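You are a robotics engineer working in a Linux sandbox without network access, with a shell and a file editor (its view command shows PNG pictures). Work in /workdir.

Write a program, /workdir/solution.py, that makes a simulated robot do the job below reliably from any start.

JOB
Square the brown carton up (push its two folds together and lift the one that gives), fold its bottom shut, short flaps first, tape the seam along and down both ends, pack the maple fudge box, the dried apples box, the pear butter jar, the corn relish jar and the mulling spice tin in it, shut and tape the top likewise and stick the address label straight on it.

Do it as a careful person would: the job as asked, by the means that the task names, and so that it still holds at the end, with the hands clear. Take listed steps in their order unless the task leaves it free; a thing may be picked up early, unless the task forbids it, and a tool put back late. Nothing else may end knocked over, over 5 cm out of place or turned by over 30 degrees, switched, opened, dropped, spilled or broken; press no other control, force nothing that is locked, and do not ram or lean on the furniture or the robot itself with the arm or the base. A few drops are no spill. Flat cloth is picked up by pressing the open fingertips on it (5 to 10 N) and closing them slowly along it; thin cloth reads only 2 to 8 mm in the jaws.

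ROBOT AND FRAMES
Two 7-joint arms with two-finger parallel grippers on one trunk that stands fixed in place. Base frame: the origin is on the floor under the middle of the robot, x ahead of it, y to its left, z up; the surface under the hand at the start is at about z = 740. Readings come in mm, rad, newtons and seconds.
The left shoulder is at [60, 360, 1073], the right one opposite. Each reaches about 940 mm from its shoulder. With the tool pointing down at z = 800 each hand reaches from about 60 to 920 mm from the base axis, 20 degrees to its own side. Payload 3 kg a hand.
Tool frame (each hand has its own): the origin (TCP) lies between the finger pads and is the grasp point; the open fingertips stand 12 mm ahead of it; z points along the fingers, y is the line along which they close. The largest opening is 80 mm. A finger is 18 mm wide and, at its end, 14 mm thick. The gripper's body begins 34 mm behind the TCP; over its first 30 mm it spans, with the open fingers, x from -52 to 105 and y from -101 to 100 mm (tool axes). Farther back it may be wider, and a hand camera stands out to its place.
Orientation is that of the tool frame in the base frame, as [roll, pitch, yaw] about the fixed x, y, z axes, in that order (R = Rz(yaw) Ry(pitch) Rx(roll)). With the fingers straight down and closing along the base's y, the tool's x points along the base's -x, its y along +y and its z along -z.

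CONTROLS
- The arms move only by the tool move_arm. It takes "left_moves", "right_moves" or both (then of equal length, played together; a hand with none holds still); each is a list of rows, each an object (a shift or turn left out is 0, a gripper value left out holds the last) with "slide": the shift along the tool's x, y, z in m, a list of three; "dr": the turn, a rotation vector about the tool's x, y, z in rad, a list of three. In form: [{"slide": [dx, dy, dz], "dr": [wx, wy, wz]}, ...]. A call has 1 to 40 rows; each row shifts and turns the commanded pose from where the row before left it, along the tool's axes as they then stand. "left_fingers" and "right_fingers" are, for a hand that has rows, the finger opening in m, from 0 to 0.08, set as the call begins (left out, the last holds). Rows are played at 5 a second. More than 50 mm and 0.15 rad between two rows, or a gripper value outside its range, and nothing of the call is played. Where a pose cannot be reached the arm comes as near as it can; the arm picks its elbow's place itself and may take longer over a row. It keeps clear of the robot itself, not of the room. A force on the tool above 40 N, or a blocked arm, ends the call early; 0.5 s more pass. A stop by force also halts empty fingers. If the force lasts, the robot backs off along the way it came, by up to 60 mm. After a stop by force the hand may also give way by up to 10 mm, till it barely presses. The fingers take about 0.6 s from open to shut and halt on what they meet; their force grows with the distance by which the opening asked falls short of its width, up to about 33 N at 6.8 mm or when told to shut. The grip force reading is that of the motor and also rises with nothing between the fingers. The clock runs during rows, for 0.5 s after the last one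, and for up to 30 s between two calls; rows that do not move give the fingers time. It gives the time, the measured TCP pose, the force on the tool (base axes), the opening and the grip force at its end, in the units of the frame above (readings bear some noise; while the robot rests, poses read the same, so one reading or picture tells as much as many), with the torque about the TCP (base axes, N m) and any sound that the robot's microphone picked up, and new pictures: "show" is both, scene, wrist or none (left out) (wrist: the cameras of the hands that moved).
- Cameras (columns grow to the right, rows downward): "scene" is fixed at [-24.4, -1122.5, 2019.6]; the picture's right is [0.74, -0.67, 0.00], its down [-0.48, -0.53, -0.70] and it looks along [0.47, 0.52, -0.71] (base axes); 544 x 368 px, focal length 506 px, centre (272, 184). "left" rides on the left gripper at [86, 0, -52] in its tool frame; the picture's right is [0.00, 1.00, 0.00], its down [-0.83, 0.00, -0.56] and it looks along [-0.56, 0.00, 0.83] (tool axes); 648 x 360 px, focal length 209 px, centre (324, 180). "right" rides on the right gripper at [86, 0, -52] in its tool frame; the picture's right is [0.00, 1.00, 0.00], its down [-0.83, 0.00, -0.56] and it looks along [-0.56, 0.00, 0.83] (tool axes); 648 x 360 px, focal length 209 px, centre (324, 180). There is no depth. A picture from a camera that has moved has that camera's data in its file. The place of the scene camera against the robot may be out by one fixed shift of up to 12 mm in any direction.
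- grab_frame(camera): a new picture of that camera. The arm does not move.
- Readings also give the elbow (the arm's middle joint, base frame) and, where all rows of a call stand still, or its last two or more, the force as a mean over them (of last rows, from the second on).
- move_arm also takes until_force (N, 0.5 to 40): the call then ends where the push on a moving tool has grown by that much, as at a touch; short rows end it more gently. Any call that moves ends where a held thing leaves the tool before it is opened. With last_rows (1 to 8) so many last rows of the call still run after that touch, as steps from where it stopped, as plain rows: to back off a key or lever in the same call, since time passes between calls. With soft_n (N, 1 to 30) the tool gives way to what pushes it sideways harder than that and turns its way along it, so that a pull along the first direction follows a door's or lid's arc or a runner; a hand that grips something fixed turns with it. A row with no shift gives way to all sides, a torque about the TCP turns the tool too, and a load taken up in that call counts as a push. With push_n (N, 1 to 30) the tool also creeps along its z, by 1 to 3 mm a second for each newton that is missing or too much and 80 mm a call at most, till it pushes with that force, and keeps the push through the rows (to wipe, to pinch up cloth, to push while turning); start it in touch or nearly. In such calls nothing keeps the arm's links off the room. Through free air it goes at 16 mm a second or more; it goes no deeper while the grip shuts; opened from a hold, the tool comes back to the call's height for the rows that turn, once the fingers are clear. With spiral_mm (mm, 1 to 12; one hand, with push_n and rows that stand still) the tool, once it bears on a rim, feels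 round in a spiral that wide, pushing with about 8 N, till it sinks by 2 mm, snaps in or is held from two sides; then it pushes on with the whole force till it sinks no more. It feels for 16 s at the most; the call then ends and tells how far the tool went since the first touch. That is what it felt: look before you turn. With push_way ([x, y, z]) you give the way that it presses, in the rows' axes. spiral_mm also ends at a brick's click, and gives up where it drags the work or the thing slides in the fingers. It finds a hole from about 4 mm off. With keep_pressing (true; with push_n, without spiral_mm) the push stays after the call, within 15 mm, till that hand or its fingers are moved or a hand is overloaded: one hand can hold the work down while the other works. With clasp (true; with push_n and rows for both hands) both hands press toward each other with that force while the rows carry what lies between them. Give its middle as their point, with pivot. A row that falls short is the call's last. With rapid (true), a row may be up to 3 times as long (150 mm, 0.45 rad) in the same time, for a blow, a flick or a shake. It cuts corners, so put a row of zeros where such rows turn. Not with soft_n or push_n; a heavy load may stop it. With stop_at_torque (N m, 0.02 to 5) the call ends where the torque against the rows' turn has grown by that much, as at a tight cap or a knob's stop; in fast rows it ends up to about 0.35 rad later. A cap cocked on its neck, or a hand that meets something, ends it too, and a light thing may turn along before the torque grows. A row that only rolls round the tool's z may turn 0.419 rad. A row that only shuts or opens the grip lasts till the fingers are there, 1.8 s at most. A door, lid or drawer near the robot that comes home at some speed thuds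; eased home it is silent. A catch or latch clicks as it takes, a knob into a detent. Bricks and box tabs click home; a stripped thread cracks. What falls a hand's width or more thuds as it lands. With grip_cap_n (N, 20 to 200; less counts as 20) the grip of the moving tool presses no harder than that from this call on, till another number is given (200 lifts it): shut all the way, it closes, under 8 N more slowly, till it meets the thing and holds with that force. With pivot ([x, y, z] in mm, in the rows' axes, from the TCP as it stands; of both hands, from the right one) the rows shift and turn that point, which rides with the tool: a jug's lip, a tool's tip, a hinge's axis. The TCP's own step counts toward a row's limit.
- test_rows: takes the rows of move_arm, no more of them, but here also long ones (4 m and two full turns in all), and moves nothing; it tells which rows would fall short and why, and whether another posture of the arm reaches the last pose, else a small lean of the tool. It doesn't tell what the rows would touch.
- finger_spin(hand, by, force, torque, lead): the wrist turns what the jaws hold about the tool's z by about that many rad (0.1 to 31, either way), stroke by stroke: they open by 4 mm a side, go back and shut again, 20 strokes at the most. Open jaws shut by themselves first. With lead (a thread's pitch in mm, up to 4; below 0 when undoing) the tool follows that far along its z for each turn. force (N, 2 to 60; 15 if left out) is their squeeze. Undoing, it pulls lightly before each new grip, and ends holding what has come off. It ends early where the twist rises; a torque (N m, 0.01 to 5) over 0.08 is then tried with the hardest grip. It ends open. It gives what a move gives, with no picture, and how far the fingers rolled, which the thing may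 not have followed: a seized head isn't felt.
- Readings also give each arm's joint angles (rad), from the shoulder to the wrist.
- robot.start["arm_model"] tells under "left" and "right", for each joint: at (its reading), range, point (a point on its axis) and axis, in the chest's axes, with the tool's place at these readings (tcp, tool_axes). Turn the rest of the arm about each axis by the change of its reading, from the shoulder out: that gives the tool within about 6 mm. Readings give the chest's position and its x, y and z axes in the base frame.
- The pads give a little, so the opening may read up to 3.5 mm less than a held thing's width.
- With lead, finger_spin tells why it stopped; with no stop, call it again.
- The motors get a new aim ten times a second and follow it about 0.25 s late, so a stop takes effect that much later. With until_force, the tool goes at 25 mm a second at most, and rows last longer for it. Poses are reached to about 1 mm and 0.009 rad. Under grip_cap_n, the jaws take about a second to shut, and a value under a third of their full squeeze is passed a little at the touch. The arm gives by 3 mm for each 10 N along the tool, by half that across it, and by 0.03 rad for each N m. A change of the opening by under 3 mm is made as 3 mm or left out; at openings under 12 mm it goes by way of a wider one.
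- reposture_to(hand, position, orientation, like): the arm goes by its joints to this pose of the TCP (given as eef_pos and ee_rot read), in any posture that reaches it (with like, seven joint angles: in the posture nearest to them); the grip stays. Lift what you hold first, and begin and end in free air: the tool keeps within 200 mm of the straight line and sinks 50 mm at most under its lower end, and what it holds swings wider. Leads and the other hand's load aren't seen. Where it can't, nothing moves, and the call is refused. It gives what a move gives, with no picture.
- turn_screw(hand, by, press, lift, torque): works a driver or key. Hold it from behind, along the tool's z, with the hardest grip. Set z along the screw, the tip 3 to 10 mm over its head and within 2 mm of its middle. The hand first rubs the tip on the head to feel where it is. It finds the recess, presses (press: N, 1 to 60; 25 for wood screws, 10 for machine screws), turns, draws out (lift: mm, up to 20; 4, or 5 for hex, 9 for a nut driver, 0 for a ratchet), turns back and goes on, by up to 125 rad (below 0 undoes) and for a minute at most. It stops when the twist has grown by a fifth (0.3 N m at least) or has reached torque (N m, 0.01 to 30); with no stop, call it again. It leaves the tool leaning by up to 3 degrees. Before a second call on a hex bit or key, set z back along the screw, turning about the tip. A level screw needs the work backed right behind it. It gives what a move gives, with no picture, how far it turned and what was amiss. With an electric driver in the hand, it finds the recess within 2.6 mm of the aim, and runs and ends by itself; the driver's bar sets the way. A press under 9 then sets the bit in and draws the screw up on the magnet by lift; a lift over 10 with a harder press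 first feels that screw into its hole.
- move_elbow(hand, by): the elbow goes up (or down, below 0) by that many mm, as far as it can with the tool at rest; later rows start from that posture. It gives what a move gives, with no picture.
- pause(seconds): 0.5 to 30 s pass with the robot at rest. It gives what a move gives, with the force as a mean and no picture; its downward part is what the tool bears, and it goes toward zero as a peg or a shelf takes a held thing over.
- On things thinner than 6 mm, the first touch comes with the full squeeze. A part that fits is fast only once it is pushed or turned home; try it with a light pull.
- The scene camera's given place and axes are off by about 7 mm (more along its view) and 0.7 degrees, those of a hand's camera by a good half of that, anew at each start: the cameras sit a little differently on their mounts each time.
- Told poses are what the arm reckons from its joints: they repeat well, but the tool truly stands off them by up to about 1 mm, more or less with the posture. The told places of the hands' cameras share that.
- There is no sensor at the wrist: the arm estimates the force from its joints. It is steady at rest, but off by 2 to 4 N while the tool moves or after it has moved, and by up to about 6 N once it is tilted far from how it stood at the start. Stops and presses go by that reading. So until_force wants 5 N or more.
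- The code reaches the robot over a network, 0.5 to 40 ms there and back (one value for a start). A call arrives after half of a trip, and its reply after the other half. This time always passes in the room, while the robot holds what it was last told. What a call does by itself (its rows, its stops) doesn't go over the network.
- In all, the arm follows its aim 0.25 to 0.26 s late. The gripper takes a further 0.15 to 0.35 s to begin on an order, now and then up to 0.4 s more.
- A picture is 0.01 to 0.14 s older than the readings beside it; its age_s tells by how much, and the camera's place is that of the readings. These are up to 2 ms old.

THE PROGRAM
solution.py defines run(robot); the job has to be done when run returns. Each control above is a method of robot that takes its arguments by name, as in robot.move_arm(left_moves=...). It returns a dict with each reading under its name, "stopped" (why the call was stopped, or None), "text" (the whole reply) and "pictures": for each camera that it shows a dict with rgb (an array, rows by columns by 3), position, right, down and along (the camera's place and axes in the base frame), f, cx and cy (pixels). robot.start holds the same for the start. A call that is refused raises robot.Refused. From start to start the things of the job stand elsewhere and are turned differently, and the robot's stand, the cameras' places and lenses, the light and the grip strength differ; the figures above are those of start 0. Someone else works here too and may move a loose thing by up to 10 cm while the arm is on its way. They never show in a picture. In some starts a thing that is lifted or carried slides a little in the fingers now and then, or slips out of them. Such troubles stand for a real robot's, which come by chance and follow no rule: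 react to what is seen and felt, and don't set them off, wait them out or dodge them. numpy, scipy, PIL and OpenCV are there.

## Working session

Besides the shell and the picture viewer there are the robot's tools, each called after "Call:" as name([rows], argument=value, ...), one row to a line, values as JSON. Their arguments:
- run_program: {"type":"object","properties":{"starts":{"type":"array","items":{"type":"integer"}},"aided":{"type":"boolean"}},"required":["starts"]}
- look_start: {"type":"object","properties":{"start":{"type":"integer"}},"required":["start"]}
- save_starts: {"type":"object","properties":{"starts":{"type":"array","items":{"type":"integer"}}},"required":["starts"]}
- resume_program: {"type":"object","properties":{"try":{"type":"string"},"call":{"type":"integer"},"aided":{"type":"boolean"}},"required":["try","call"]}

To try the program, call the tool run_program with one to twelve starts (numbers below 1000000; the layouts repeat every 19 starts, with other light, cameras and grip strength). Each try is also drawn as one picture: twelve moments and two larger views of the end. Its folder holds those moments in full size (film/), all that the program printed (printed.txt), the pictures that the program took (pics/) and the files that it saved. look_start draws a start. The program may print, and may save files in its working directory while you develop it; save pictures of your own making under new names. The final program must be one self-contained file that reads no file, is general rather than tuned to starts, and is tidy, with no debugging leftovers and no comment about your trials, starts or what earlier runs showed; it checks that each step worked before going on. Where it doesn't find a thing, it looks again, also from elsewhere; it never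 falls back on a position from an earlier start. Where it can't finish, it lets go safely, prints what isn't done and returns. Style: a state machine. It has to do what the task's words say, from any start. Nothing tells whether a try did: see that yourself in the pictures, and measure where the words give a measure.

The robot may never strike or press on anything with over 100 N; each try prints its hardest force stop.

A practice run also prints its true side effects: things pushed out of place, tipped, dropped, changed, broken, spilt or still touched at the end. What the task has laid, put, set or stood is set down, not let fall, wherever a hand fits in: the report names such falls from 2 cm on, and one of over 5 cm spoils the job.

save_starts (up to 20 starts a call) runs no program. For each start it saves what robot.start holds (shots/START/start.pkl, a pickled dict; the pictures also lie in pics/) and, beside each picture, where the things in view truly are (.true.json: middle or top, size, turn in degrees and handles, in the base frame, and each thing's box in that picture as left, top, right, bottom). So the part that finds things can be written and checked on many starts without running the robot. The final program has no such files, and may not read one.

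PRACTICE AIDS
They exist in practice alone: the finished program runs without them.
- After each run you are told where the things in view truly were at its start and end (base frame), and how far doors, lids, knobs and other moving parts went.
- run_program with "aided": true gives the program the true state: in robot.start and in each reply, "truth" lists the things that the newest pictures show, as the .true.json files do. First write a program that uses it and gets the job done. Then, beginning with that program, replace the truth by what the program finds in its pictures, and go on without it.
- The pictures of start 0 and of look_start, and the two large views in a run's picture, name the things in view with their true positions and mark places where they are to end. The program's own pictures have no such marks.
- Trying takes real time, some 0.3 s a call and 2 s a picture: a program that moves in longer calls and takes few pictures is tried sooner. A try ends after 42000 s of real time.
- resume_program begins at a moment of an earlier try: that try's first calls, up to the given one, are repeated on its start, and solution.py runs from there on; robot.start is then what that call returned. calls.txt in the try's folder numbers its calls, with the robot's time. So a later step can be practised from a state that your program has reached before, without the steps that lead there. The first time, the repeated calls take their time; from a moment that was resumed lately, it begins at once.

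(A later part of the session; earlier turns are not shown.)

```bash
cd /workdir && wc -l src/*.py && cat mk.sh && cat src/10_geom.py src/40_things.py
```

```text
  160 src/10_geom.py
  322 src/30_vision.py
  283 src/40_things.py
  176 src/45_body.py
  214 src/50_plan.py
  313 src/60_skills.py
  477 src/70_job.py
   98 src/dbg.py
 2043 total
#!/bin/bash
# mk.sh [stop states, comma separated | -] [checkpoint file | -] [extra file]
cd /workdir; cat src/[0-9]*.py src/dbg.py > solution.py
[ -n "$1" ] && [ "$1" != "-" ] && echo "STOP_AT = '$1'.split(',')" >> solution.py
if [ -n "$2" ] && [ "$2" != "-" ]; then f=$(ls $2 | head -1); n=$(basename $f | cut -d_ -f2); echo "CHECKPOINT = ($n, '$(base64 -w0 $f)')" >> solution.py; echo "resume $(basename $(dirname $f)) call $n"; fi
[ -n "$3" ] && cat $3 >> solution.py
python3 -c "import ast;ast.parse(open('solution.py').read())"
import collections
import copy
import functools
import itertools
import math

import cv2
import numpy as np
from scipy import ndimage, optimize, spatial
from scipy.spatial.transform import Rotation

LEFT, RIGHT = "left", "right"
HANDS = (LEFT, RIGHT)
EX, EY, EZ = np.eye(3)
TABLE = 740.0
TIP = 12.0


# ---------------------------------------------------------------- geometry

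def vec(*values):
    return np.array(values, float)


def unit(v):
    v = np.asarray(v, float)
    return v / np.linalg.norm(v)


def turn(axis, degrees):
    """Rotation matrix about an axis."""
    return Rotation.from_rotvec(unit(axis) * math.radians(degrees)).as_matrix()


def heading(degrees):
    """Level unit vector at this yaw."""
    return vec(math.cos(math.radians(degrees)), math.sin(math.radians(degrees)), 0)


def yaw_of(v):
    return math.degrees(math.atan2(v[1], v[0]))


def wrap(degrees, period=360.0):
    return (degrees + period / 2) % period - period / 2


def axes(z, x=None, y=None):
    """Tool axes from the fingers' direction and a hint for x or y."""
    z = unit(z)
    if x is None:
        x = np.cross(y, z)
    x = np.asarray(x, float)
    x = unit(x - z * (x @ z))
    return np.column_stack([x, np.cross(z, x), z])


def down(yaw=0.0, tilt=0.0):
    """Fingers down with the camera looking toward this yaw, and tilted that way."""
    return turn(heading(yaw - 90), tilt) @ axes(-EZ, -heading(yaw))


def sin_cos(degrees):
    return math.sin(math.radians(degrees)), math.cos(math.radians(degrees))


class Pose:
    """A rigid frame: origin p in mm and axes R."""

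    def __init__(self, p=(0, 0, 0), R=np.eye(3)):
        self.p = np.array(p, float)
        self.R = np.array(R, float)

    def __matmul__(self, other):
        if isinstance(other, Pose):
            return Pose(self.p + self.R @ other.p, self.R @ other.R)
        return np.asarray(other, float) @ self.R.T + self.p

    def inv(self):
        return Pose(-self.R.T @ self.p, self.R.T)

    def at(self, *point):
        return self @ vec(*point)

    def moved(self, shift):
        return Pose(self.p + shift, self.R)

    def ahead(self, mm):
        return self.moved(self.R[:, 2] * mm)

    def raised(self, z):
        return Pose((self.p[0], self.p[1], z), self.R)

    def swung(self, centre, axis, degrees):
        R = turn(axis, degrees)
        return Pose(centre + R @ (self.p - centre), R @ self.R)

    def gap(self, other):
        """Distance in mm and angle in degrees to another pose."""
        angle = Rotation.from_matrix(self.R.T @ other.R).magnitude()
        return float(np.linalg.norm(self.p - other.p)), math.degrees(angle)

    def toward(self, other, share):
        rotvec = Rotation.from_matrix(self.R.T @ other.R).as_rotvec()
        R = self.R @ Rotation.from_rotvec(rotvec * share).as_matrix()
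        return Pose(self.p + (other.p - self.p) * share, R)

    @property
    def yaw(self):
        return yaw_of(self.R[:, 0])


def level(x, y, z, yaw):
    return Pose((x, y, z), turn(EZ, yaw))


def tips_at(point, R, edge=0.0, inset=0.0):
    """The tool pose with the fingertips at a point; edge picks a spot across their width."""
    return Pose(point - R @ vec(edge, 0, TIP - inset), R)


class Chain:
    """Kinematics of one arm, from the model that the robot gives."""

    def __init__(self, model, chest):
        self.rest = np.array(model["at"])
        self.low, self.high = np.array(model["range"]).T
        self.points = chest @ np.array(model["point"])
        self.axes = np.array([unit(chest.R @ a) for a in model["axis"]])
        tool = Rotation.from_matrix(np.array(model["tool_axes"]).T).as_matrix()
        self.tool = chest @ Pose(model["tcp"], tool)

    def forward(self, q):
        """Tool pose, joint points and joint axes at these angles."""
        turns = Rotation.from_rotvec(self.axes * (q - self.rest)[:, None]).as_matrix()
        R, p = np.eye(3), np.zeros(3)
        points, joint_axes = np.empty((7, 3)), np.empty((7, 3))
        for i in range(7):
            points[i], joint_axes[i] = R @ self.points[i] + p, R @ self.axes[i]
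            R = R @ turns[i]
            p = points[i] - R @ self.points[i]
        return Pose(p, R) @ self.tool, points, joint_axes

    def solve(self, goal, q, margin=0.06, rounds=40):
        """Joint angles near q that reach the goal, or None."""
        q = np.array(q, float)
        low, high = self.low + margin, self.high - margin
        high[3], low[3] = self.high[3] - margin, 0.55
        for _ in range(rounds):
            tool, points, joint_axes = self.forward(q)
            twist = Rotation.from_matrix(goal.R @ tool.R.T).as_rotvec()
            error = np.r_[(goal.p - tool.p) / 300, twist]
            if np.abs(error).max() < 2e-3:
                return q
            J = np.vstack([np.cross(joint_axes, tool.p - points).T / 300, joint_axes.T])
            for _ in range(2):
                step = J.T @ np.linalg.solve(J @ J.T + 2e-3 * np.eye(6), error)
                J = J * ~(((q <= low) & (step < 0)) | ((q >= high) & (step > 0)))
            q = np.clip(q + step * min(1, 0.4 / max(np.abs(step).max(), 1e-9)), low, high)
        return None


# ---------------------------------------------------------------- the things of the job

# A colour is its tones against the wood, from shade to glare, and how far they may stray.
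YELLOW = [(-0.15, 0.07, -0.45), (0.15, 0.0, -0.38)], (0.22, 0.10, 0.13)
GREEN = [(-0.40, -0.68, -0.15), (0.0, -0.55, -0.15)], (0.35, 0.20, 0.20)
GOLD = [(-0.5, 0.0, -0.38), (-0.05, -0.06, -0.30), (0.32, -0.13, -0.14)], (0.22, 0.09, 0.10)
SILVER = [(-0.2, -0.19, 0.30), (0.2, -0.20, 0.33), (0.55, -0.21, 0.38)], (0.22, 0.10, 0.12)
WHITE = [(0.35, -0.19, 0.35)], (0.28, 0.10, 0.13)
MAROON = [(-1.25, 0.52, 0.30), (-0.85, 0.38, 0.32), (-0.5, 0.19, 0.36)], (0.28, 0.17, 0.13)
RED = [(-0.45, 0.85, 0.27)], (0.40, 0.28, 0.20)
TIMBER = [(0.0, 0.0, 0.0)], (0.60, 0.10, 0.13)

HALF_LONG, HALF_WIDE, BOARD, FLAP = 105.0, 75.0, 3.5, 75.0
LONG_HINGE, SHORT_HINGE = 55.6, 52.0
STRAIGHT, SHUT = (0, 0, 0, 0), (90, 90, 90, 90)
RIGHT_SIDE, FAR_END, LEFT_SIDE, NEAR_END = range(4)

LABEL_LONG, LABEL_WIDE, LABEL_HIGH = 114.0, 76.0, 75.0
ROLLER = vec(238, -33, 29.5)
# The tool's pose in the gun's frame. The handle lies against the palm, so the gun cannot pivot.
GUN_GRIP = Pose((46, 0, 12.3), down(0, 3))


def gun_solids(frame=Pose()):
    """The tape gun on its side, in a frame under its handle: handle, hub, roll, roller."""
    return [block((-58, -10, 14), (68, 10, 46), frame), drum(129.5, 28, 38, 8, 56.5, frame),
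            drum(129.5, 28, 53, 8, 56, frame), drum(238, -33, 10, 3, 55, frame)]


def feeder_solids(frame=Pose()):
    """The label and its feeder, in a frame under the label's free end."""
    half = LABEL_WIDE / 2
    return [block((0, -half, LABEL_HIGH - 0.3), (LABEL_LONG, half, LABEL_HIGH), frame),
            block((23, -59, 0), (141, 59, LABEL_HIGH - 1), frame)]


class Shape(collections.namedtuple("Shape", "kind length width height colour")):
    """A box, a standing drum or a lying drum (a roll), in a frame on the table under its middle."""

    def bounds(self, frame=Pose()):
        if self.kind == "drum":
            return [drum(0, 0, self.width / 2, 0, self.height, frame)]
        half = vec(self.length, self.width, 0) / 2
        return [block(-half, half + (0, 0, self.height), frame)]

    def solids(self, frame=Pose()):
        if self.kind != "roll":
            return self.bounds(frame)
        axis = frame @ Pose(EZ * self.height / 2, turn(EX, 90))
        return [drum(0, 0, self.height / 2, -self.width / 2, self.width / 2, axis)]

    def toppled(self):
        """The other ways in which the thing may come to lie."""
        _, length, width, height, colour = self
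        if self.kind == "box":
            return [Shape("box", length, height, width, colour), Shape("box", width, height, length, colour)]
        return [Shape("roll", width, height, width, None), self._replace(colour=None)]


class Good:
    """One of the things to be packed."""

    def __init__(self, name, *shape):
        self.name = name
        self.upright = self.shape = Shape(*shape)
        self.frame = None
        self.packed = False

    def solids(self, frame=None):
        return self.shape.bounds(frame or self.frame)


def the_goods():
    return [Good("maple fudge box", "box", 85, 48, 36, YELLOW),
            Good("dried apples box", "box", 75, 50, 44, GREEN),
            Good("mulling spice tin", "drum", 54, 54, 40, MAROON),
            Good("corn relish jar", "drum", 48, 48, 47, SILVER),
            Good("pear butter jar", "drum", 48, 48, 47, GOLD)]


def carton_solids(frame, skew, upper, lower):
    """Four walls, four upper and four lower flaps, round the z of a frame in their middle.

    Sides come in the order +y, -x, -y, +x; a flap is straight at 0 and shut at 90 degrees.
    """
    a, b = EX * HALF_LONG, heading(skew) * HALF_WIDE
    walls, flaps = [], {1: [], -1: []}
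    for k, (middle, way) in enumerate(((b, -a), (-a, -b), (-b, a), (a, b))):
        half, hinge = np.linalg.norm(way), SHORT_HINGE if k % 2 else LONG_HINGE
        side = frame @ level(*middle, yaw_of(way))
        walls.append(block((-half, -BOARD, -hinge), (half, 0, hinge), side))
        for up, angle in ((1, upper[k]), (-1, lower[k])):
            fold = side @ Pose((0, -BOARD / 2, up * hinge), turn(EX, -up * angle))
            flaps[up].append(block((3 - half, -BOARD / 2, 0), (half - 3, BOARD / 2, up * FLAP), fold))
    return walls + flaps[1] + flaps[-1]


def lying_solids(opened):
    """The carton on its front wall, in a frame under that wall's middle, x toward the far fold."""
    middle = vec(0, 0, BOARD) + HALF_WIDE * turn(EY, -opened)[:, 0]
    return carton_solids(Pose(middle, np.column_stack([-EX, -EZ, -EY])), opened, STRAIGHT, STRAIGHT)


class Carton:
    """The standing carton; its frame is on the table under it, x along the seam toward the robot."""

    def __init__(self, frame, skew):
        self.frame, self.skew = frame, skew
        self.upper, self.lower = list(STRAIGHT), STRAIGHT

    @property
    def middle(self):
        return LONG_HINGE + (FLAP if self.lower == STRAIGHT else BOARD / 2)

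    @property
    def top(self):
        """The height of the shut long flaps over the table."""
        return self.middle + LONG_HINGE + BOARD / 2

    def solids(self, frame=Pose()):
        return carton_solids(frame @ Pose(EZ * self.middle), self.skew, self.upper, self.lower)

    def over(self, x, y, height=0.0):
        """A point given from the middle of the shut top."""
        return self.frame.at(x, y, self.top + height)

    def inward(self, side):
        """The yaw that points from a side to the middle."""
        return self.frame.yaw - 90 + 90 * side

    def on_flap(self, side, angle, radius, along=0.0, face=1):
        """A point on the outer (1) or inner (-1) face of an upper flap, were it at this angle."""
        s, c = sin_cos(angle)
        reach, hinge = (HALF_LONG, SHORT_HINGE) if side % 2 else (HALF_WIDE, LONG_HINGE)
        out = reach + BOARD / 2 - radius * s + face * BOARD / 2 * c
        up = self.middle + hinge + radius * c + face * BOARD / 2 * s
        return self.frame.at(along, 0, up) - heading(self.inward(side)) * out

    def flap_support(self, views, side, angle, spread):
        """How well an upper flap's edges would show at this angle."""
        trial = copy.copy(self)
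        trial.upper = self.upper[:side] + [angle] + self.upper[side + 1:]
        others = trial.solids()
        flap = others.pop(4 + side)
        score, length = edge_score([flap], self.frame, views, 8.0, others, spread)
        return score * length / (length + 150)

    def measure(self, views, reach, flaps, skews):
        """Fits the place, the skew and the flaps {side: (low, high)}; gives the fit's score."""
        self.frame, _ = fit(self.solids(), self.frame, views, reach, 6 + reach / 5, 10.0)
        for spread, step in ((1, 3.0), (0, 1.0)):
            for side, (low, high) in flaps.items():
                if not spread:
                    low, high = self.upper[side] - 3, self.upper[side] + 3
                self.upper[side] = max(np.arange(low, high + 0.1, step),
                                       key=lambda angle: self.flap_support(views, side, angle, spread))
            found = []
            for self.skew in self.skew + step * np.array(skews):
                found.append((*fit(self.solids(), self.frame, views, 0, 2, 10.0, keep=1), self.skew))
            self.frame, score, self.skew = max(found, key=lambda result: result[1])
        return score


# ---------------------------------------------------------------- finding them

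def likeness(tones, colour):
    """How much tones look like a colour; the colour None stands for anything but wood."""
    if colour is None:
        return 1 - likeness(tones, TIMBER) ** 0.5
    samples, stray = map(np.float32, colour)
    return np.exp(-0.5 * np.min([(((tones - sample) / stray) ** 2).sum(-1) for sample in samples], 0))


def colour_map(views, colour, grid):
    """How much the points of a grid look like a colour, and in how many views they show."""
    sight = np.array([view.read(view.free, grid) > 0 for view in views])
    like = np.array([view.read(likeness(view.tones(), colour), grid) for view in views])
    return (like * sight).sum(0) / np.maximum(sight.sum(0), 1), sight.sum(0)


def colour_places(views, faces, colour, area, yaws, taken=(), keep=3):
    """Where in an area (x0, x1, y0, y1) the tops of these solids match a colour: (match, frame)."""
    cell = 2.0
    reach = max(np.linalg.norm(face.corners[:, :2], axis=1).max() for face in faces) + 12
    rim = math.ceil(reach / cell)
    xs, ys = (np.arange(low - rim * cell, high + rim * cell, cell) for low, high in (area[:2], area[2:]))
    top = max(face.corners[:, 2].max() for face in faces)
    grid = table_grid(xs, ys, TABLE + top)
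    like = colour_map(views, colour, grid)[0].astype(np.float32)
    for solid in taken:
        like[solid.distance(grid * (1, 1, 0) + (0, 0, solid.corners[:, 2].mean())) < 2] = 0
    local = table_grid(*[np.arange(-rim, rim + 1) * cell] * 2, 0)
    scores = []
    for yaw in yaws:
        spots = local @ turn(EZ, yaw)
        outside = np.min([(spots @ face.normals[:-2].T - face.offsets[:-2]).max(-1) for face in faces], 0)
        inner, band = outside < -1, (outside > 3) & (outside < 10)
        scores.append(cv2.filter2D(like, -1, inner / inner.sum() - 0.8 * band / band.sum()))
    best, which = np.max(scores, 0)[rim:-rim, rim:-rim], np.argmax(scores, 0)[rim:-rim, rim:-rim]
    peaks = np.argwhere((best == ndimage.maximum_filter(best, 15)) & (best > 0.15))
    peaks = sorted(peaks, key=lambda p: -best[p[0], p[1]])[:keep]
    return [(best[i, j], level(xs[i + rim], ys[j + rim], TABLE, yaws[which[i, j]])) for i, j in peaks]


def find_shape(views, solids, faces, colour, area, yaws, taken=()):
    """A thing known by its shape and the colour of some top faces: (sureness, frame or None)."""
    found = [(0.9, None)]
    for match, frame in colour_places(views, faces, colour, area, yaws, taken):
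        swing = yaws[1] - yaws[0] if len(yaws) > 1 else 0
        frame, score = fit(solids, frame, views, 3 if colour else 12, swing if colour else 45 * bool(swing), keep=1)
        if score > 0.38:
            found.append((match + score, frame))
    return max(found, key=lambda pair: pair[0])


def find_good(views, shape, area, taken=(), floor=0.0):
    yaws = [0] if shape.kind == "drum" else np.arange(-90, 90, 7.5)
    lift = Pose(EZ * floor)
    return find_shape(views, shape.solids(lift), shape.bounds(lift), shape.colour, area, yaws, taken)


def find_gun(views, area):
    return find_shape(views, gun_solids(), gun_solids()[:2], RED, area, np.arange(-180, 180, 5.0))[1]


def find_label(views, area):
    """The frame under the label's free end, x along the label, or None."""
    middle = Pose((LABEL_LONG / 2, 0, 0))
    sheet = [block((-LABEL_LONG / 2, -LABEL_WIDE / 2, 0), (LABEL_LONG / 2, LABEL_WIDE / 2, LABEL_HIGH))]
    found = [fit(feeder_solids(), frame @ level(0, 0, 0, half_turn) @ middle.inv(), views, 15, 8)
             for _, frame in colour_places(views, sheet, WHITE, area, np.arange(-90, 90, 6.0), keep=2)
             for half_turn in (0, 180)]
    frame, score = max(found, key=lambda pair: pair[1], default=(None, 0))
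    return fit(feeder_solids()[:1], frame, views, 3, 2, keep=1)[0] if score > 0.5 else None


def find_flat_carton(views, area):
    """Looks for the two dark slots of the flat carton, then for its edges."""
    xs, ys = np.arange(area[0] - 140, area[1] + 140, 2.0), np.arange(area[2] - 140, area[3] + 140, 2.0)
    grid = table_grid(xs, ys, TABLE + 3 * BOARD)
    wood, sight = colour_map(views, TIMBER, grid)
    dark = np.max([view.read(-view.tones()[..., 0] * view.free, grid) for view in views], 0)
    lines = np.clip(cv2.morphologyEx(dark, cv2.MORPH_TOPHAT, np.ones((9, 9), np.uint8)), 0, 0.8)
    local = table_grid(*[np.arange(-70, 71) * 2.0] * 2, 0)
    places = []
    for yaw in np.arange(-180, 0, 2.0):
        x, y, _ = np.abs(np.moveaxis(local @ turn(EZ, yaw), 2, 0))
        slots, board = (x < 3) & (y > 58) & (y < 128), (x < 100) & (y < 120) & (x > 12)
        score = cv2.filter2D(lines, -1, slots / slots.sum() - board / board.sum())
        score *= cv2.filter2D(wood.astype(np.float32), -1, board / board.sum())
        i, j = np.unravel_index(score[70:-70, 70:-70].argmax(), (len(xs) - 140, len(ys) - 140))
        places.append((score[i + 70, j + 70], level(xs[i + 70], ys[j + 70], TABLE, yaw)))
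    slot = Pose((HALF_LONG - 2 * HALF_WIDE, 0, 0))
    found = [fit(lying_solids(2), frame @ level(0, 0, 0, half_turn) @ slot, views, 9, 2, 10, keep=2)
             for _, frame in sorted(places, key=lambda pair: -pair[0])[:2] for half_turn in (0, 180)]
    frame, score = max(found, key=lambda pair: pair[1])
    return frame if score > 0.3 else None


def find_lying_carton(views, frame, angles):
    """The carton lying near a frame, opened by one of these angles: (frame, angle, score)."""
    found = [(*fit(lying_solids(angle), frame, views, 30, 6, 12.0, keep=2), angle) for angle in angles]
    frame, _, angle = max(found, key=lambda result: result[1])
    found = [(*fit(lying_solids(angle + more), frame, views, 3, 1, 10.0, keep=1), angle + more)
             for more in (-2, -1, 0, 1, 2)]
    frame, score, angle = max(found, key=lambda result: result[1])
    return frame, angle, score


def find_table_edges(views):
    """The x of the table's front edge and the y of its left edge."""
    xs, ys = np.arange(400, 960, 2.0), np.arange(-700, 700, 2.0)
    grid = table_grid(xs, ys, TABLE)
    bare = np.zeros(grid.shape[:2])
    for view in views:
        _, red, blue = np.moveaxis(view.read(view.tones(), grid), 2, 0)
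        bare += np.where((red < -0.13) & (blue > 0.22), 1, -0.5) * (view.read(view.free, grid) > 0)
    off = np.sign(bare)
    front = np.cumsum(off[:, (ys > -500) & (ys < 250)].sum(1))
    left = np.cumsum(off[xs > xs[front.argmax()]].sum(0)[::-1])
    return xs[front.argmax()] + 1, ys[::-1][left.argmax()] - 1
```

```bash
cd /workdir && cat src/45_body.py src/50_plan.py
```

```text
# ---------------------------------------------------------------- the robot

REST = {LEFT: Pose((520, 330, 1060), down(0)), RIGHT: Pose((540, -480, 1060), down(0))}
REST_JOINTS = np.radians([0, 0, 0, 130, 0, 50, 0])
MIDDLE_YAW = {LEFT: -75.0, RIGHT: 50.0}
YAW_RANGE = 150.0


class Trouble(Exception):
    """A step did not work as planned."""


class Body:
    """The two arms, moved along poses given in the base frame."""

    def __init__(self, robot):
        self.robot = robot
        self.state = robot.start
        self.aim = {hand: self.pose(hand) for hand in HANDS}
        chest = Pose(robot.start["chest position"])
        self.chain = {hand: Chain(robot.start["arm_model"][hand], chest) for hand in HANDS}

    def pose(self, hand):
        R = Rotation.from_euler("xyz", self.state[hand + "_ee_rot"]).as_matrix()
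        return Pose(self.state[hand + "_eef_pos"], R)

    def force(self, hand):
        return np.array(self.state[hand + "_contact_force"])

    def width(self, hand):
        return self.state[hand + "_width"]

    def joints(self, hand):
        return np.array(self.state[hand + "_joint angles"])

    def heard(self, sound):
        return any(line.startswith("heard") and sound in line for line in self.state["text"].split("\n"))

    def reaches(self, hand, pose):
        if abs(wrap(look_yaw(pose) - MIDDLE_YAW[hand])) > YAW_RANGE:
            return False
        return self.chain[hand].solve(pose, REST_JOINTS) is not None

    def solids(self, hand):
        """The gripper, then the wrist and the forearm."""
        tool = self.pose(hand)
        points = self.chain[hand].forward(self.joints(hand))[1]
        forearm = points[3] - points[5]
        return hand_solids(self.width(hand), tool) + [
            drum(0, 0, 55, -270, -100, tool),
            drum(0, 0, 70, -70, np.linalg.norm(forearm), Pose(points[5], axes(forearm, EZ)))]

    def settle(self, *hands):
        """In free air, takes the measured poses as the commanded ones."""
        for hand in hands:
            self.aim[hand] = self.pose(hand)

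    def play(self, tracks, fingers=None, **options):
        """Plays one pose a row for each hand; gives False if a touch that was asked for ended it."""
        count = len(next(iter(tracks.values())))
        for first in range(0, count, 40):
            call = dict(options)
            for hand, poses in tracks.items():
                steps = [a.inv() @ b for a, b in zip([self.aim[hand]] + poses[first:], poses[first:first + 40])]
                call[hand + "_moves"] = [{"slide": (step.p / 1000).tolist(),
                                          "dr": Rotation.from_matrix(step.R).as_rotvec().tolist()}
                                         for step in steps]
                self.aim[hand] = poses[first + len(steps) - 1]
                if fingers and hand in fingers and first == 0:
                    call[hand + "_fingers"] = fingers[hand] / 1000
            self.state = self.robot.move_arm(**call)
            short = "short by" in self.state["text"]
            if short or self.state["stopped"]:
                self.settle(*tracks)
                if short or "until_force" not in options:
                    raise Trouble("a move was cut short: %s" % (self.state["stopped"] or "out of reach"))
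                return False
        return True

    def follow(self, paths, step=40.0, swing=8.0, **options):
        """Moves hands through equally many waypoints, by step mm and swing degrees a row at most."""
        tracks = {hand: [] for hand in paths}
        last = {hand: self.aim[hand] for hand in paths}
        for waypoints in zip(*paths.values()):
            gaps = [last[hand].gap(pose) for hand, pose in zip(paths, waypoints)]
            rows = max(1, *(math.ceil(max(mm / step, deg / swing) - 1e-6) for mm, deg in gaps))
            for hand, pose in zip(paths, waypoints):
                tracks[hand] += [last[hand].toward(pose, (i + 1) / rows) for i in range(rows)]
                last[hand] = pose
        return self.play(tracks, **options)

    def together(self, keys, **options):
        """Moves both hands through a list of {hand: pose}."""
        return self.follow({hand: [key[hand] for key in keys] for hand in HANDS}, **options)

    def go(self, hand, *poses, opening=None, **options):
        fingers = None if opening is None else {hand: opening}
        return self.follow({hand: poses}, fingers=fingers, **options)

    def shift(self, hand, by, **options):
        return self.go(hand, self.aim[hand].moved(by), **options)

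    def route(self, hand, pose, height):
        """Waypoints up to a height, over and down to a pose, the wrist turning the way it can."""
        start = self.aim[hand]
        first = start.raised(max(start.p[2], height))
        last = pose.raised(max(pose.p[2], height))
        a, b = (wrap(look_yaw(end) - MIDDLE_YAW[hand]) for end in (start, pose))
        halfway = first.swung(first.p, EZ, (b - a) / 2).toward(last.swung(last.p, EZ, (a - b) / 2), 0.5)
        return [first, halfway, last, pose]

    def travel(self, poses, height, **options):
        """Takes one or both hands through free air to these poses."""
        self.follow({hand: self.route(hand, pose, height) for hand, pose in poses.items()}, **options)
        self.settle(*poses)

    def rest(self, hand, pose=None):
        """Goes by the joints to the usual posture, from free air."""
        pose = pose or REST[hand]
        like = self.chain[hand].solve(pose, REST_JOINTS)
        self.state = self.robot.reposture_to(
            hand=hand, position=pose.p.tolist(), like=(REST_JOINTS if like is None else like).tolist(),
            orientation=Rotation.from_matrix(pose.R).as_euler("xyz").tolist())
        self.settle(hand)

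    def grip(self, hand, opening, **options):
        """Sets the opening with the hand at rest, and gives the width that results."""
        self.play({hand: [self.aim[hand]] * 3}, {hand: opening}, **options)
        return self.width(hand)


def look_yaw(pose):
    """The yaw that a hand faces, as down() takes it."""
    return yaw_of(pose.R[:, 1]) - 90


class Eyes:
    """The hands' cameras, corrected for their mounts and their colour casts."""

    def __init__(self, body):
        self.body = body
        self.mount = {hand: Pose() for hand in HANDS}
        self.gain = {hand: np.ones(3) for hand in HANDS}

    def shoot(self, hand):
        picture = self.body.robot.grab_frame(camera=hand)["pictures"][hand]
        other = RIGHT if hand == LEFT else LEFT
        return hand, picture, self.body.solids(hand)[:8] + self.body.solids(other)

    def develop(self, shot):
        hand, picture, robot_parts = shot
        view = View(picture, self.mount[hand], self.gain[hand])
        view.cover(robot_parts)
        return view

    def look(self, *hands, hidden=()):
        views = [self.develop(self.shoot(hand)) for hand in hands]
        for view in views:
            view.cover(hidden)
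        return views

    def calibrate(self, shots, tools):
        """Takes shots of the table, each with its tool pose and opening; tells whether it worked."""
        views = [self.develop(shot) for shot in shots]
        mounts = find_mounts([(shot[0], view, *tool) for shot, view, tool in zip(shots, views, tools)])
        if mounts is None:
            return False
        grid = table_grid(np.arange(600, 900, 6), np.arange(-600, 280, 6), TABLE)
        for hand in HANDS:
            wood = np.vstack([view.read(view.rgb, grid)[view.read(view.free, grid) > 0]
                              for shot, view in zip(shots, views) if shot[0] == hand])
            self.mount[hand] = self.mount[hand] @ mounts[hand]
            self.gain[hand] = self.gain[hand] * WOOD / np.median(wood, 0)
        return True


# ---------------------------------------------------------------- planning

FIRST_YAW, WORK_YAW = 125.0, 163.0
OVERHANG = 34.0
PACK_DEPTH = 10.0
SPARE_OPENING = 15.0


def flat_solids(frame):
    return [block((-106, -131, 0), (256, 131, 14), frame)]


def flat_room(frame):
    """The room that the lying carton and the fingers at its folds take."""
    return [block((-108, -132, 0), (258, 132, 160), frame), block((-135, -50, 0), (290, 50, 60), frame),
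            block((-190, -105, 50), (-108, 105, 160), frame), block((-245, -18, 15), (-108, 18, 160), frame)]


def work_room(frame):
    """The room that the standing carton, its open flaps, the clasping hands and the gun take."""
    return [drum(0, 0, 136, 0, 270, frame), block((-104, -156, 45), (104, 156, 135), frame),
            block((-103, -195, 76), (103, 195, 200), frame), block((-18, -225, 0), (18, 225, 80), frame),
            block((-205, -32, 45), (-100, 32, 200), frame)]


def open_carton(frame):
    """The carton as it stands while it is packed."""
    carton = Carton(frame, 90)
    carton.upper, carton.lower = [-78, 0, -78, 0], SHUT
    return carton.solids(frame)


def choose_site(room, feeder, xs, ys, yaw):
    """The site nearest to the first x and y whose room is clear of the feeder."""
    sites = [level(x, y, TABLE, yaw) for x in xs for y in ys]
    return min(sites, key=lambda site: abs(site.p[0] - xs[0]) + abs(site.p[1] - ys[0])
               - 8 * clearance(room(site), feeder, 12.0))


def drag_path(start, goal, obstacles):
    """Frames that take the flat carton to its site, as clear of other things as can be."""
    def path_by(shares):
        shift = (goal.p - start.p) * (*shares[:2], 0)
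        return [start, level(*(start.p + shift), start.yaw + shares[2] * wrap(goal.yaw - start.yaw)), goal]

    def cost(path):
        frames = [a.toward(b, t) for a, b in zip(path, path[1:]) for t in (0.1, 0.3, 0.5, 0.7, 1)]
        gaps = [clearance(flat_solids(frame), obstacles, 25.0) for frame in frames]
        return sum((25 - gap) ** 2 for gap in gaps) + sum(a.gap(b)[0] for a, b in zip(path, path[1:]))

    return min((path_by(shares) for shares in itertools.product((0.5, 0, 1), repeat=3)), key=cost)[1:]


Grasp = collections.namedtuple("Grasp", "yaw pitch roll depth")


def grasp_pose(good, frame, grasp):
    """The tool pose that takes a good standing at a frame, the fingers some depth down its sides."""
    R = turn(heading(grasp.yaw), grasp.roll) @ down(grasp.yaw, grasp.pitch)
    return tips_at(frame.at(0, 0, good.shape.height - grasp.depth / 2), R, inset=grasp.depth / 2)


def grasp_room(good, pose, obstacles):
    """The clearance of the open hand as it comes down to a grasp."""
    opening = good.shape.width + SPARE_OPENING
    return min(clearance(hand_solids(opening, pose.moved(EZ * up)), obstacles, 12.0) for up in (0, 35))


def find_grasp(body, hand, good, frame, obstacles, facing, pitches, rolls, depths):
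    """The plainest grasp of a good that is clear of the obstacles and in reach, or None."""
    def awkwardness(grasp):
        return abs(wrap(grasp.yaw - facing)) / 8 + abs(grasp.pitch) + 2 * abs(grasp.roll) - 2 * grasp.depth

    yaws = facing + np.arange(0, 360, 15) if good.shape.kind == "drum" else (frame.yaw, frame.yaw + 180)
    options = sorted(itertools.starmap(Grasp, itertools.product(yaws, pitches, rolls, depths)), key=awkwardness)
    best, most = None, 1.5
    for grasp in options:
        pose = grasp_pose(good, frame, grasp)
        room = grasp_room(good, pose, obstacles)
        if room > most and body.reaches(hand, pose) and body.reaches(hand, pose.moved(EZ * 90)):
            best, most = grasp, room + 1
            if room > 5:
                break
    return best


def carry_height(good, start, goal, obstacles):
    """The least lift with which a hand takes a good from one tool pose to another."""
    for lift in (25.0, 62.0):
        poses = [start.toward(goal, share).moved(EZ * lift) for share in np.linspace(0, 1, 12)]
        load = [drum(*pose.p[:2], good.shape.length * 0.6, TABLE + lift - 4, pose.p[2]) for pose in poses]
        hands = [part for pose in poses for part in hand_solids(good.shape.width, pose)]
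        if clearance(load + hands, obstacles, 6.0) > 5:
            return lift
    return 90.0


# Where each good goes in the carton, in the order of packing: x, y and the pitch of the hand.
# The boxes fill one row; the round things come down beside them.
SLOTS = {"maple fudge box": (-56, 24, 14), "dried apples box": (59, 23, 12),
         "pear butter jar": (-62, -25, 14), "corn relish jar": (62, -25, 14),
         "mulling spice tin": (-1, -21, -10)}


class Layout:
    """What stands where on the table, and where the work is done."""

    def __init__(self, body, edges, label, gun, flat, goods):
        self.body = body
        self.front, self.left = edges
        self.label, self.gun, self.flat = label, gun, flat
        self.goods = sorted(goods, key=lambda good: list(SLOTS).index(good.name))
        feeder = feeder_solids(label)
        self.flat_site = choose_site(flat_room, feeder, self.front + 131 - OVERHANG - np.arange(0, 25, 8),
                                     np.arange(-125, -200, -10), -90)
        nearest = self.front + 76
        self.work_site = choose_site(work_room, feeder, np.arange(max(nearest, 636), nearest - 1, -5),
                                     np.arange(-70, -160, -5), WORK_YAW)
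        self.kept_free = flat_room(self.flat_site) + work_room(self.work_site)

    @property
    def area(self):
        return self.front, 950, -500, self.left

    def obstacles(self, but=None):
        """What stands on the table, the carton aside."""
        solids = feeder_solids(self.label) + gun_solids(self.gun)
        for good in self.goods:
            if good is not but and not good.packed:
                solids += good.solids()
        return solids

    def packing_grasp(self, good, carton):
        """How the left hand takes a good when its turn to be packed has come, or None."""
        later = self.goods[self.goods.index(good) + 1:]
        obstacles = feeder_solids(self.label) + carton
        obstacles += [other.solids()[0] for other in later if not other.packed]
        return find_grasp(self.body, LEFT, good, good.frame, obstacles, WORK_YAW + 90,
                          [SLOTS[good.name][2]], [0], [PACK_DEPTH])

    def is_ready(self, good):
        """Whether a good is out of the way and can be packed from where it stands."""
        return (clearance(good.solids(), self.kept_free) > 8
                and self.packing_grasp(good, open_carton(self.work_site)) is not None)

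    def would_be_ready(self, goods, moved, spot):
        moved.frame, before = spot, moved.frame
        ready = all(self.is_ready(good) for good in goods)
        moved.frame = before
        return ready

    def parking_grasp(self, hands, good, frame, obstacles):
        """The first of these hands that can take a good and its grasp, or None."""
        for hand in hands:
            grasp = find_grasp(self.body, hand, good, frame, obstacles, -40 if hand == LEFT else 30,
                               (0, 10, 20, 30, 40), (0, -12, 12), (22, 15))
            if grasp:
                return hand, grasp
        return None

    def free_spots(self, good, obstacles, near, yaw):
        """Places with room round them for a good and the fingers, the nearest to a point first."""
        spots = [level(x, y, TABLE, yaw) for x in np.arange(self.front + good.shape.width / 2 + 20, 860, 12)
                 for y in np.arange(self.left - good.shape.length / 2 - 12, -250, -12)]
        spots.sort(key=lambda spot: np.linalg.norm((spot.p - near) * (0.6, 1, 0)))
        for side in (26, 16):
            half = vec(good.shape.length / 2 + 10, good.shape.width / 2 + side, 0)
            for spot in spots:
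                if clearance([block(-half, half + (0, 0, 80), spot)], obstacles, 1.0) > 0:
                    yield spot

    def parking_move(self, good, carton):
        """How to carry a good to where it is ready, or to the left hand: (hand, grasp, spot), or None."""
        obstacles = self.obstacles(but=good) + carton
        hand, grasp = self.parking_grasp(HANDS, good, good.frame, obstacles) or (None, None)
        if hand is None:
            return None
        if hand == LEFT:
            spots = self.free_spots(good, obstacles, self.work_site.at(40, -330, 0), WORK_YAW + 90)
            spots = (spot for spot in spots if clearance(good.solids(spot), self.kept_free) > 12)
        else:
            spots = self.free_spots(good, obstacles, vec(self.front + 120, 0, TABLE), 0)
        ready = [good] + [other for other in self.goods if not other.packed and self.is_ready(other)]
        for spot in itertools.islice(spots, 200):
            pose = grasp_pose(good, spot, grasp._replace(yaw=spot.yaw, roll=0))
            if grasp_room(good, pose, obstacles) > 5 and self.body.reaches(hand, pose):
                if hand == LEFT and self.would_be_ready(ready, good, spot):
                    return hand, grasp, spot
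                if hand == RIGHT and self.parking_grasp([LEFT], good, spot, obstacles):
                    return hand, grasp, spot
        return None

    def sliding_move(self, good, carton):
        """How to draw a good out of a tight place by its top: (hand, tool pose, shift), or None."""
        obstacles = self.obstacles(but=good) + carton
        shifts = [heading(180 + side) * mm for mm in (55, 80, 105) for side in (0, 30, -30, 60, -60)]
        for shift in shifts:
            way = [good.solids(good.frame.moved(shift * share))[0] for share in (0.5, 1)]
            if good.frame.p[0] + shift[0] > self.front + 50 and clearance(way, obstacles) > 4:
                if self.parking_grasp(HANDS, good, good.frame.moved(shift), obstacles):
                    break
        else:
            return None
        end = good.frame.R[:, 0] * -np.sign(good.frame.R[0, 0]) * (good.shape.length - good.shape.width) * 0.7
        for pitch, share, hand, side in itertools.product((0, 10, 20), (0, 0.6, 1.15), HANDS, (0, 45, -45)):
            point = good.frame.at(0, 0, good.shape.height) + end * share
            yaw = yaw_of(point - self.body.chain[hand].points[1]) + side
            pose = tips_at(point, down(yaw, pitch), edge=9 if pitch else 0)
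            fingers = [part for at in (pose, pose.moved(shift)) for part in hand_solids(0, at)]
            if clearance(fingers, obstacles) > 2.5 and self.body.reaches(hand, pose.moved(-EZ * 4)):
                return hand, pose, shift
        return None
```

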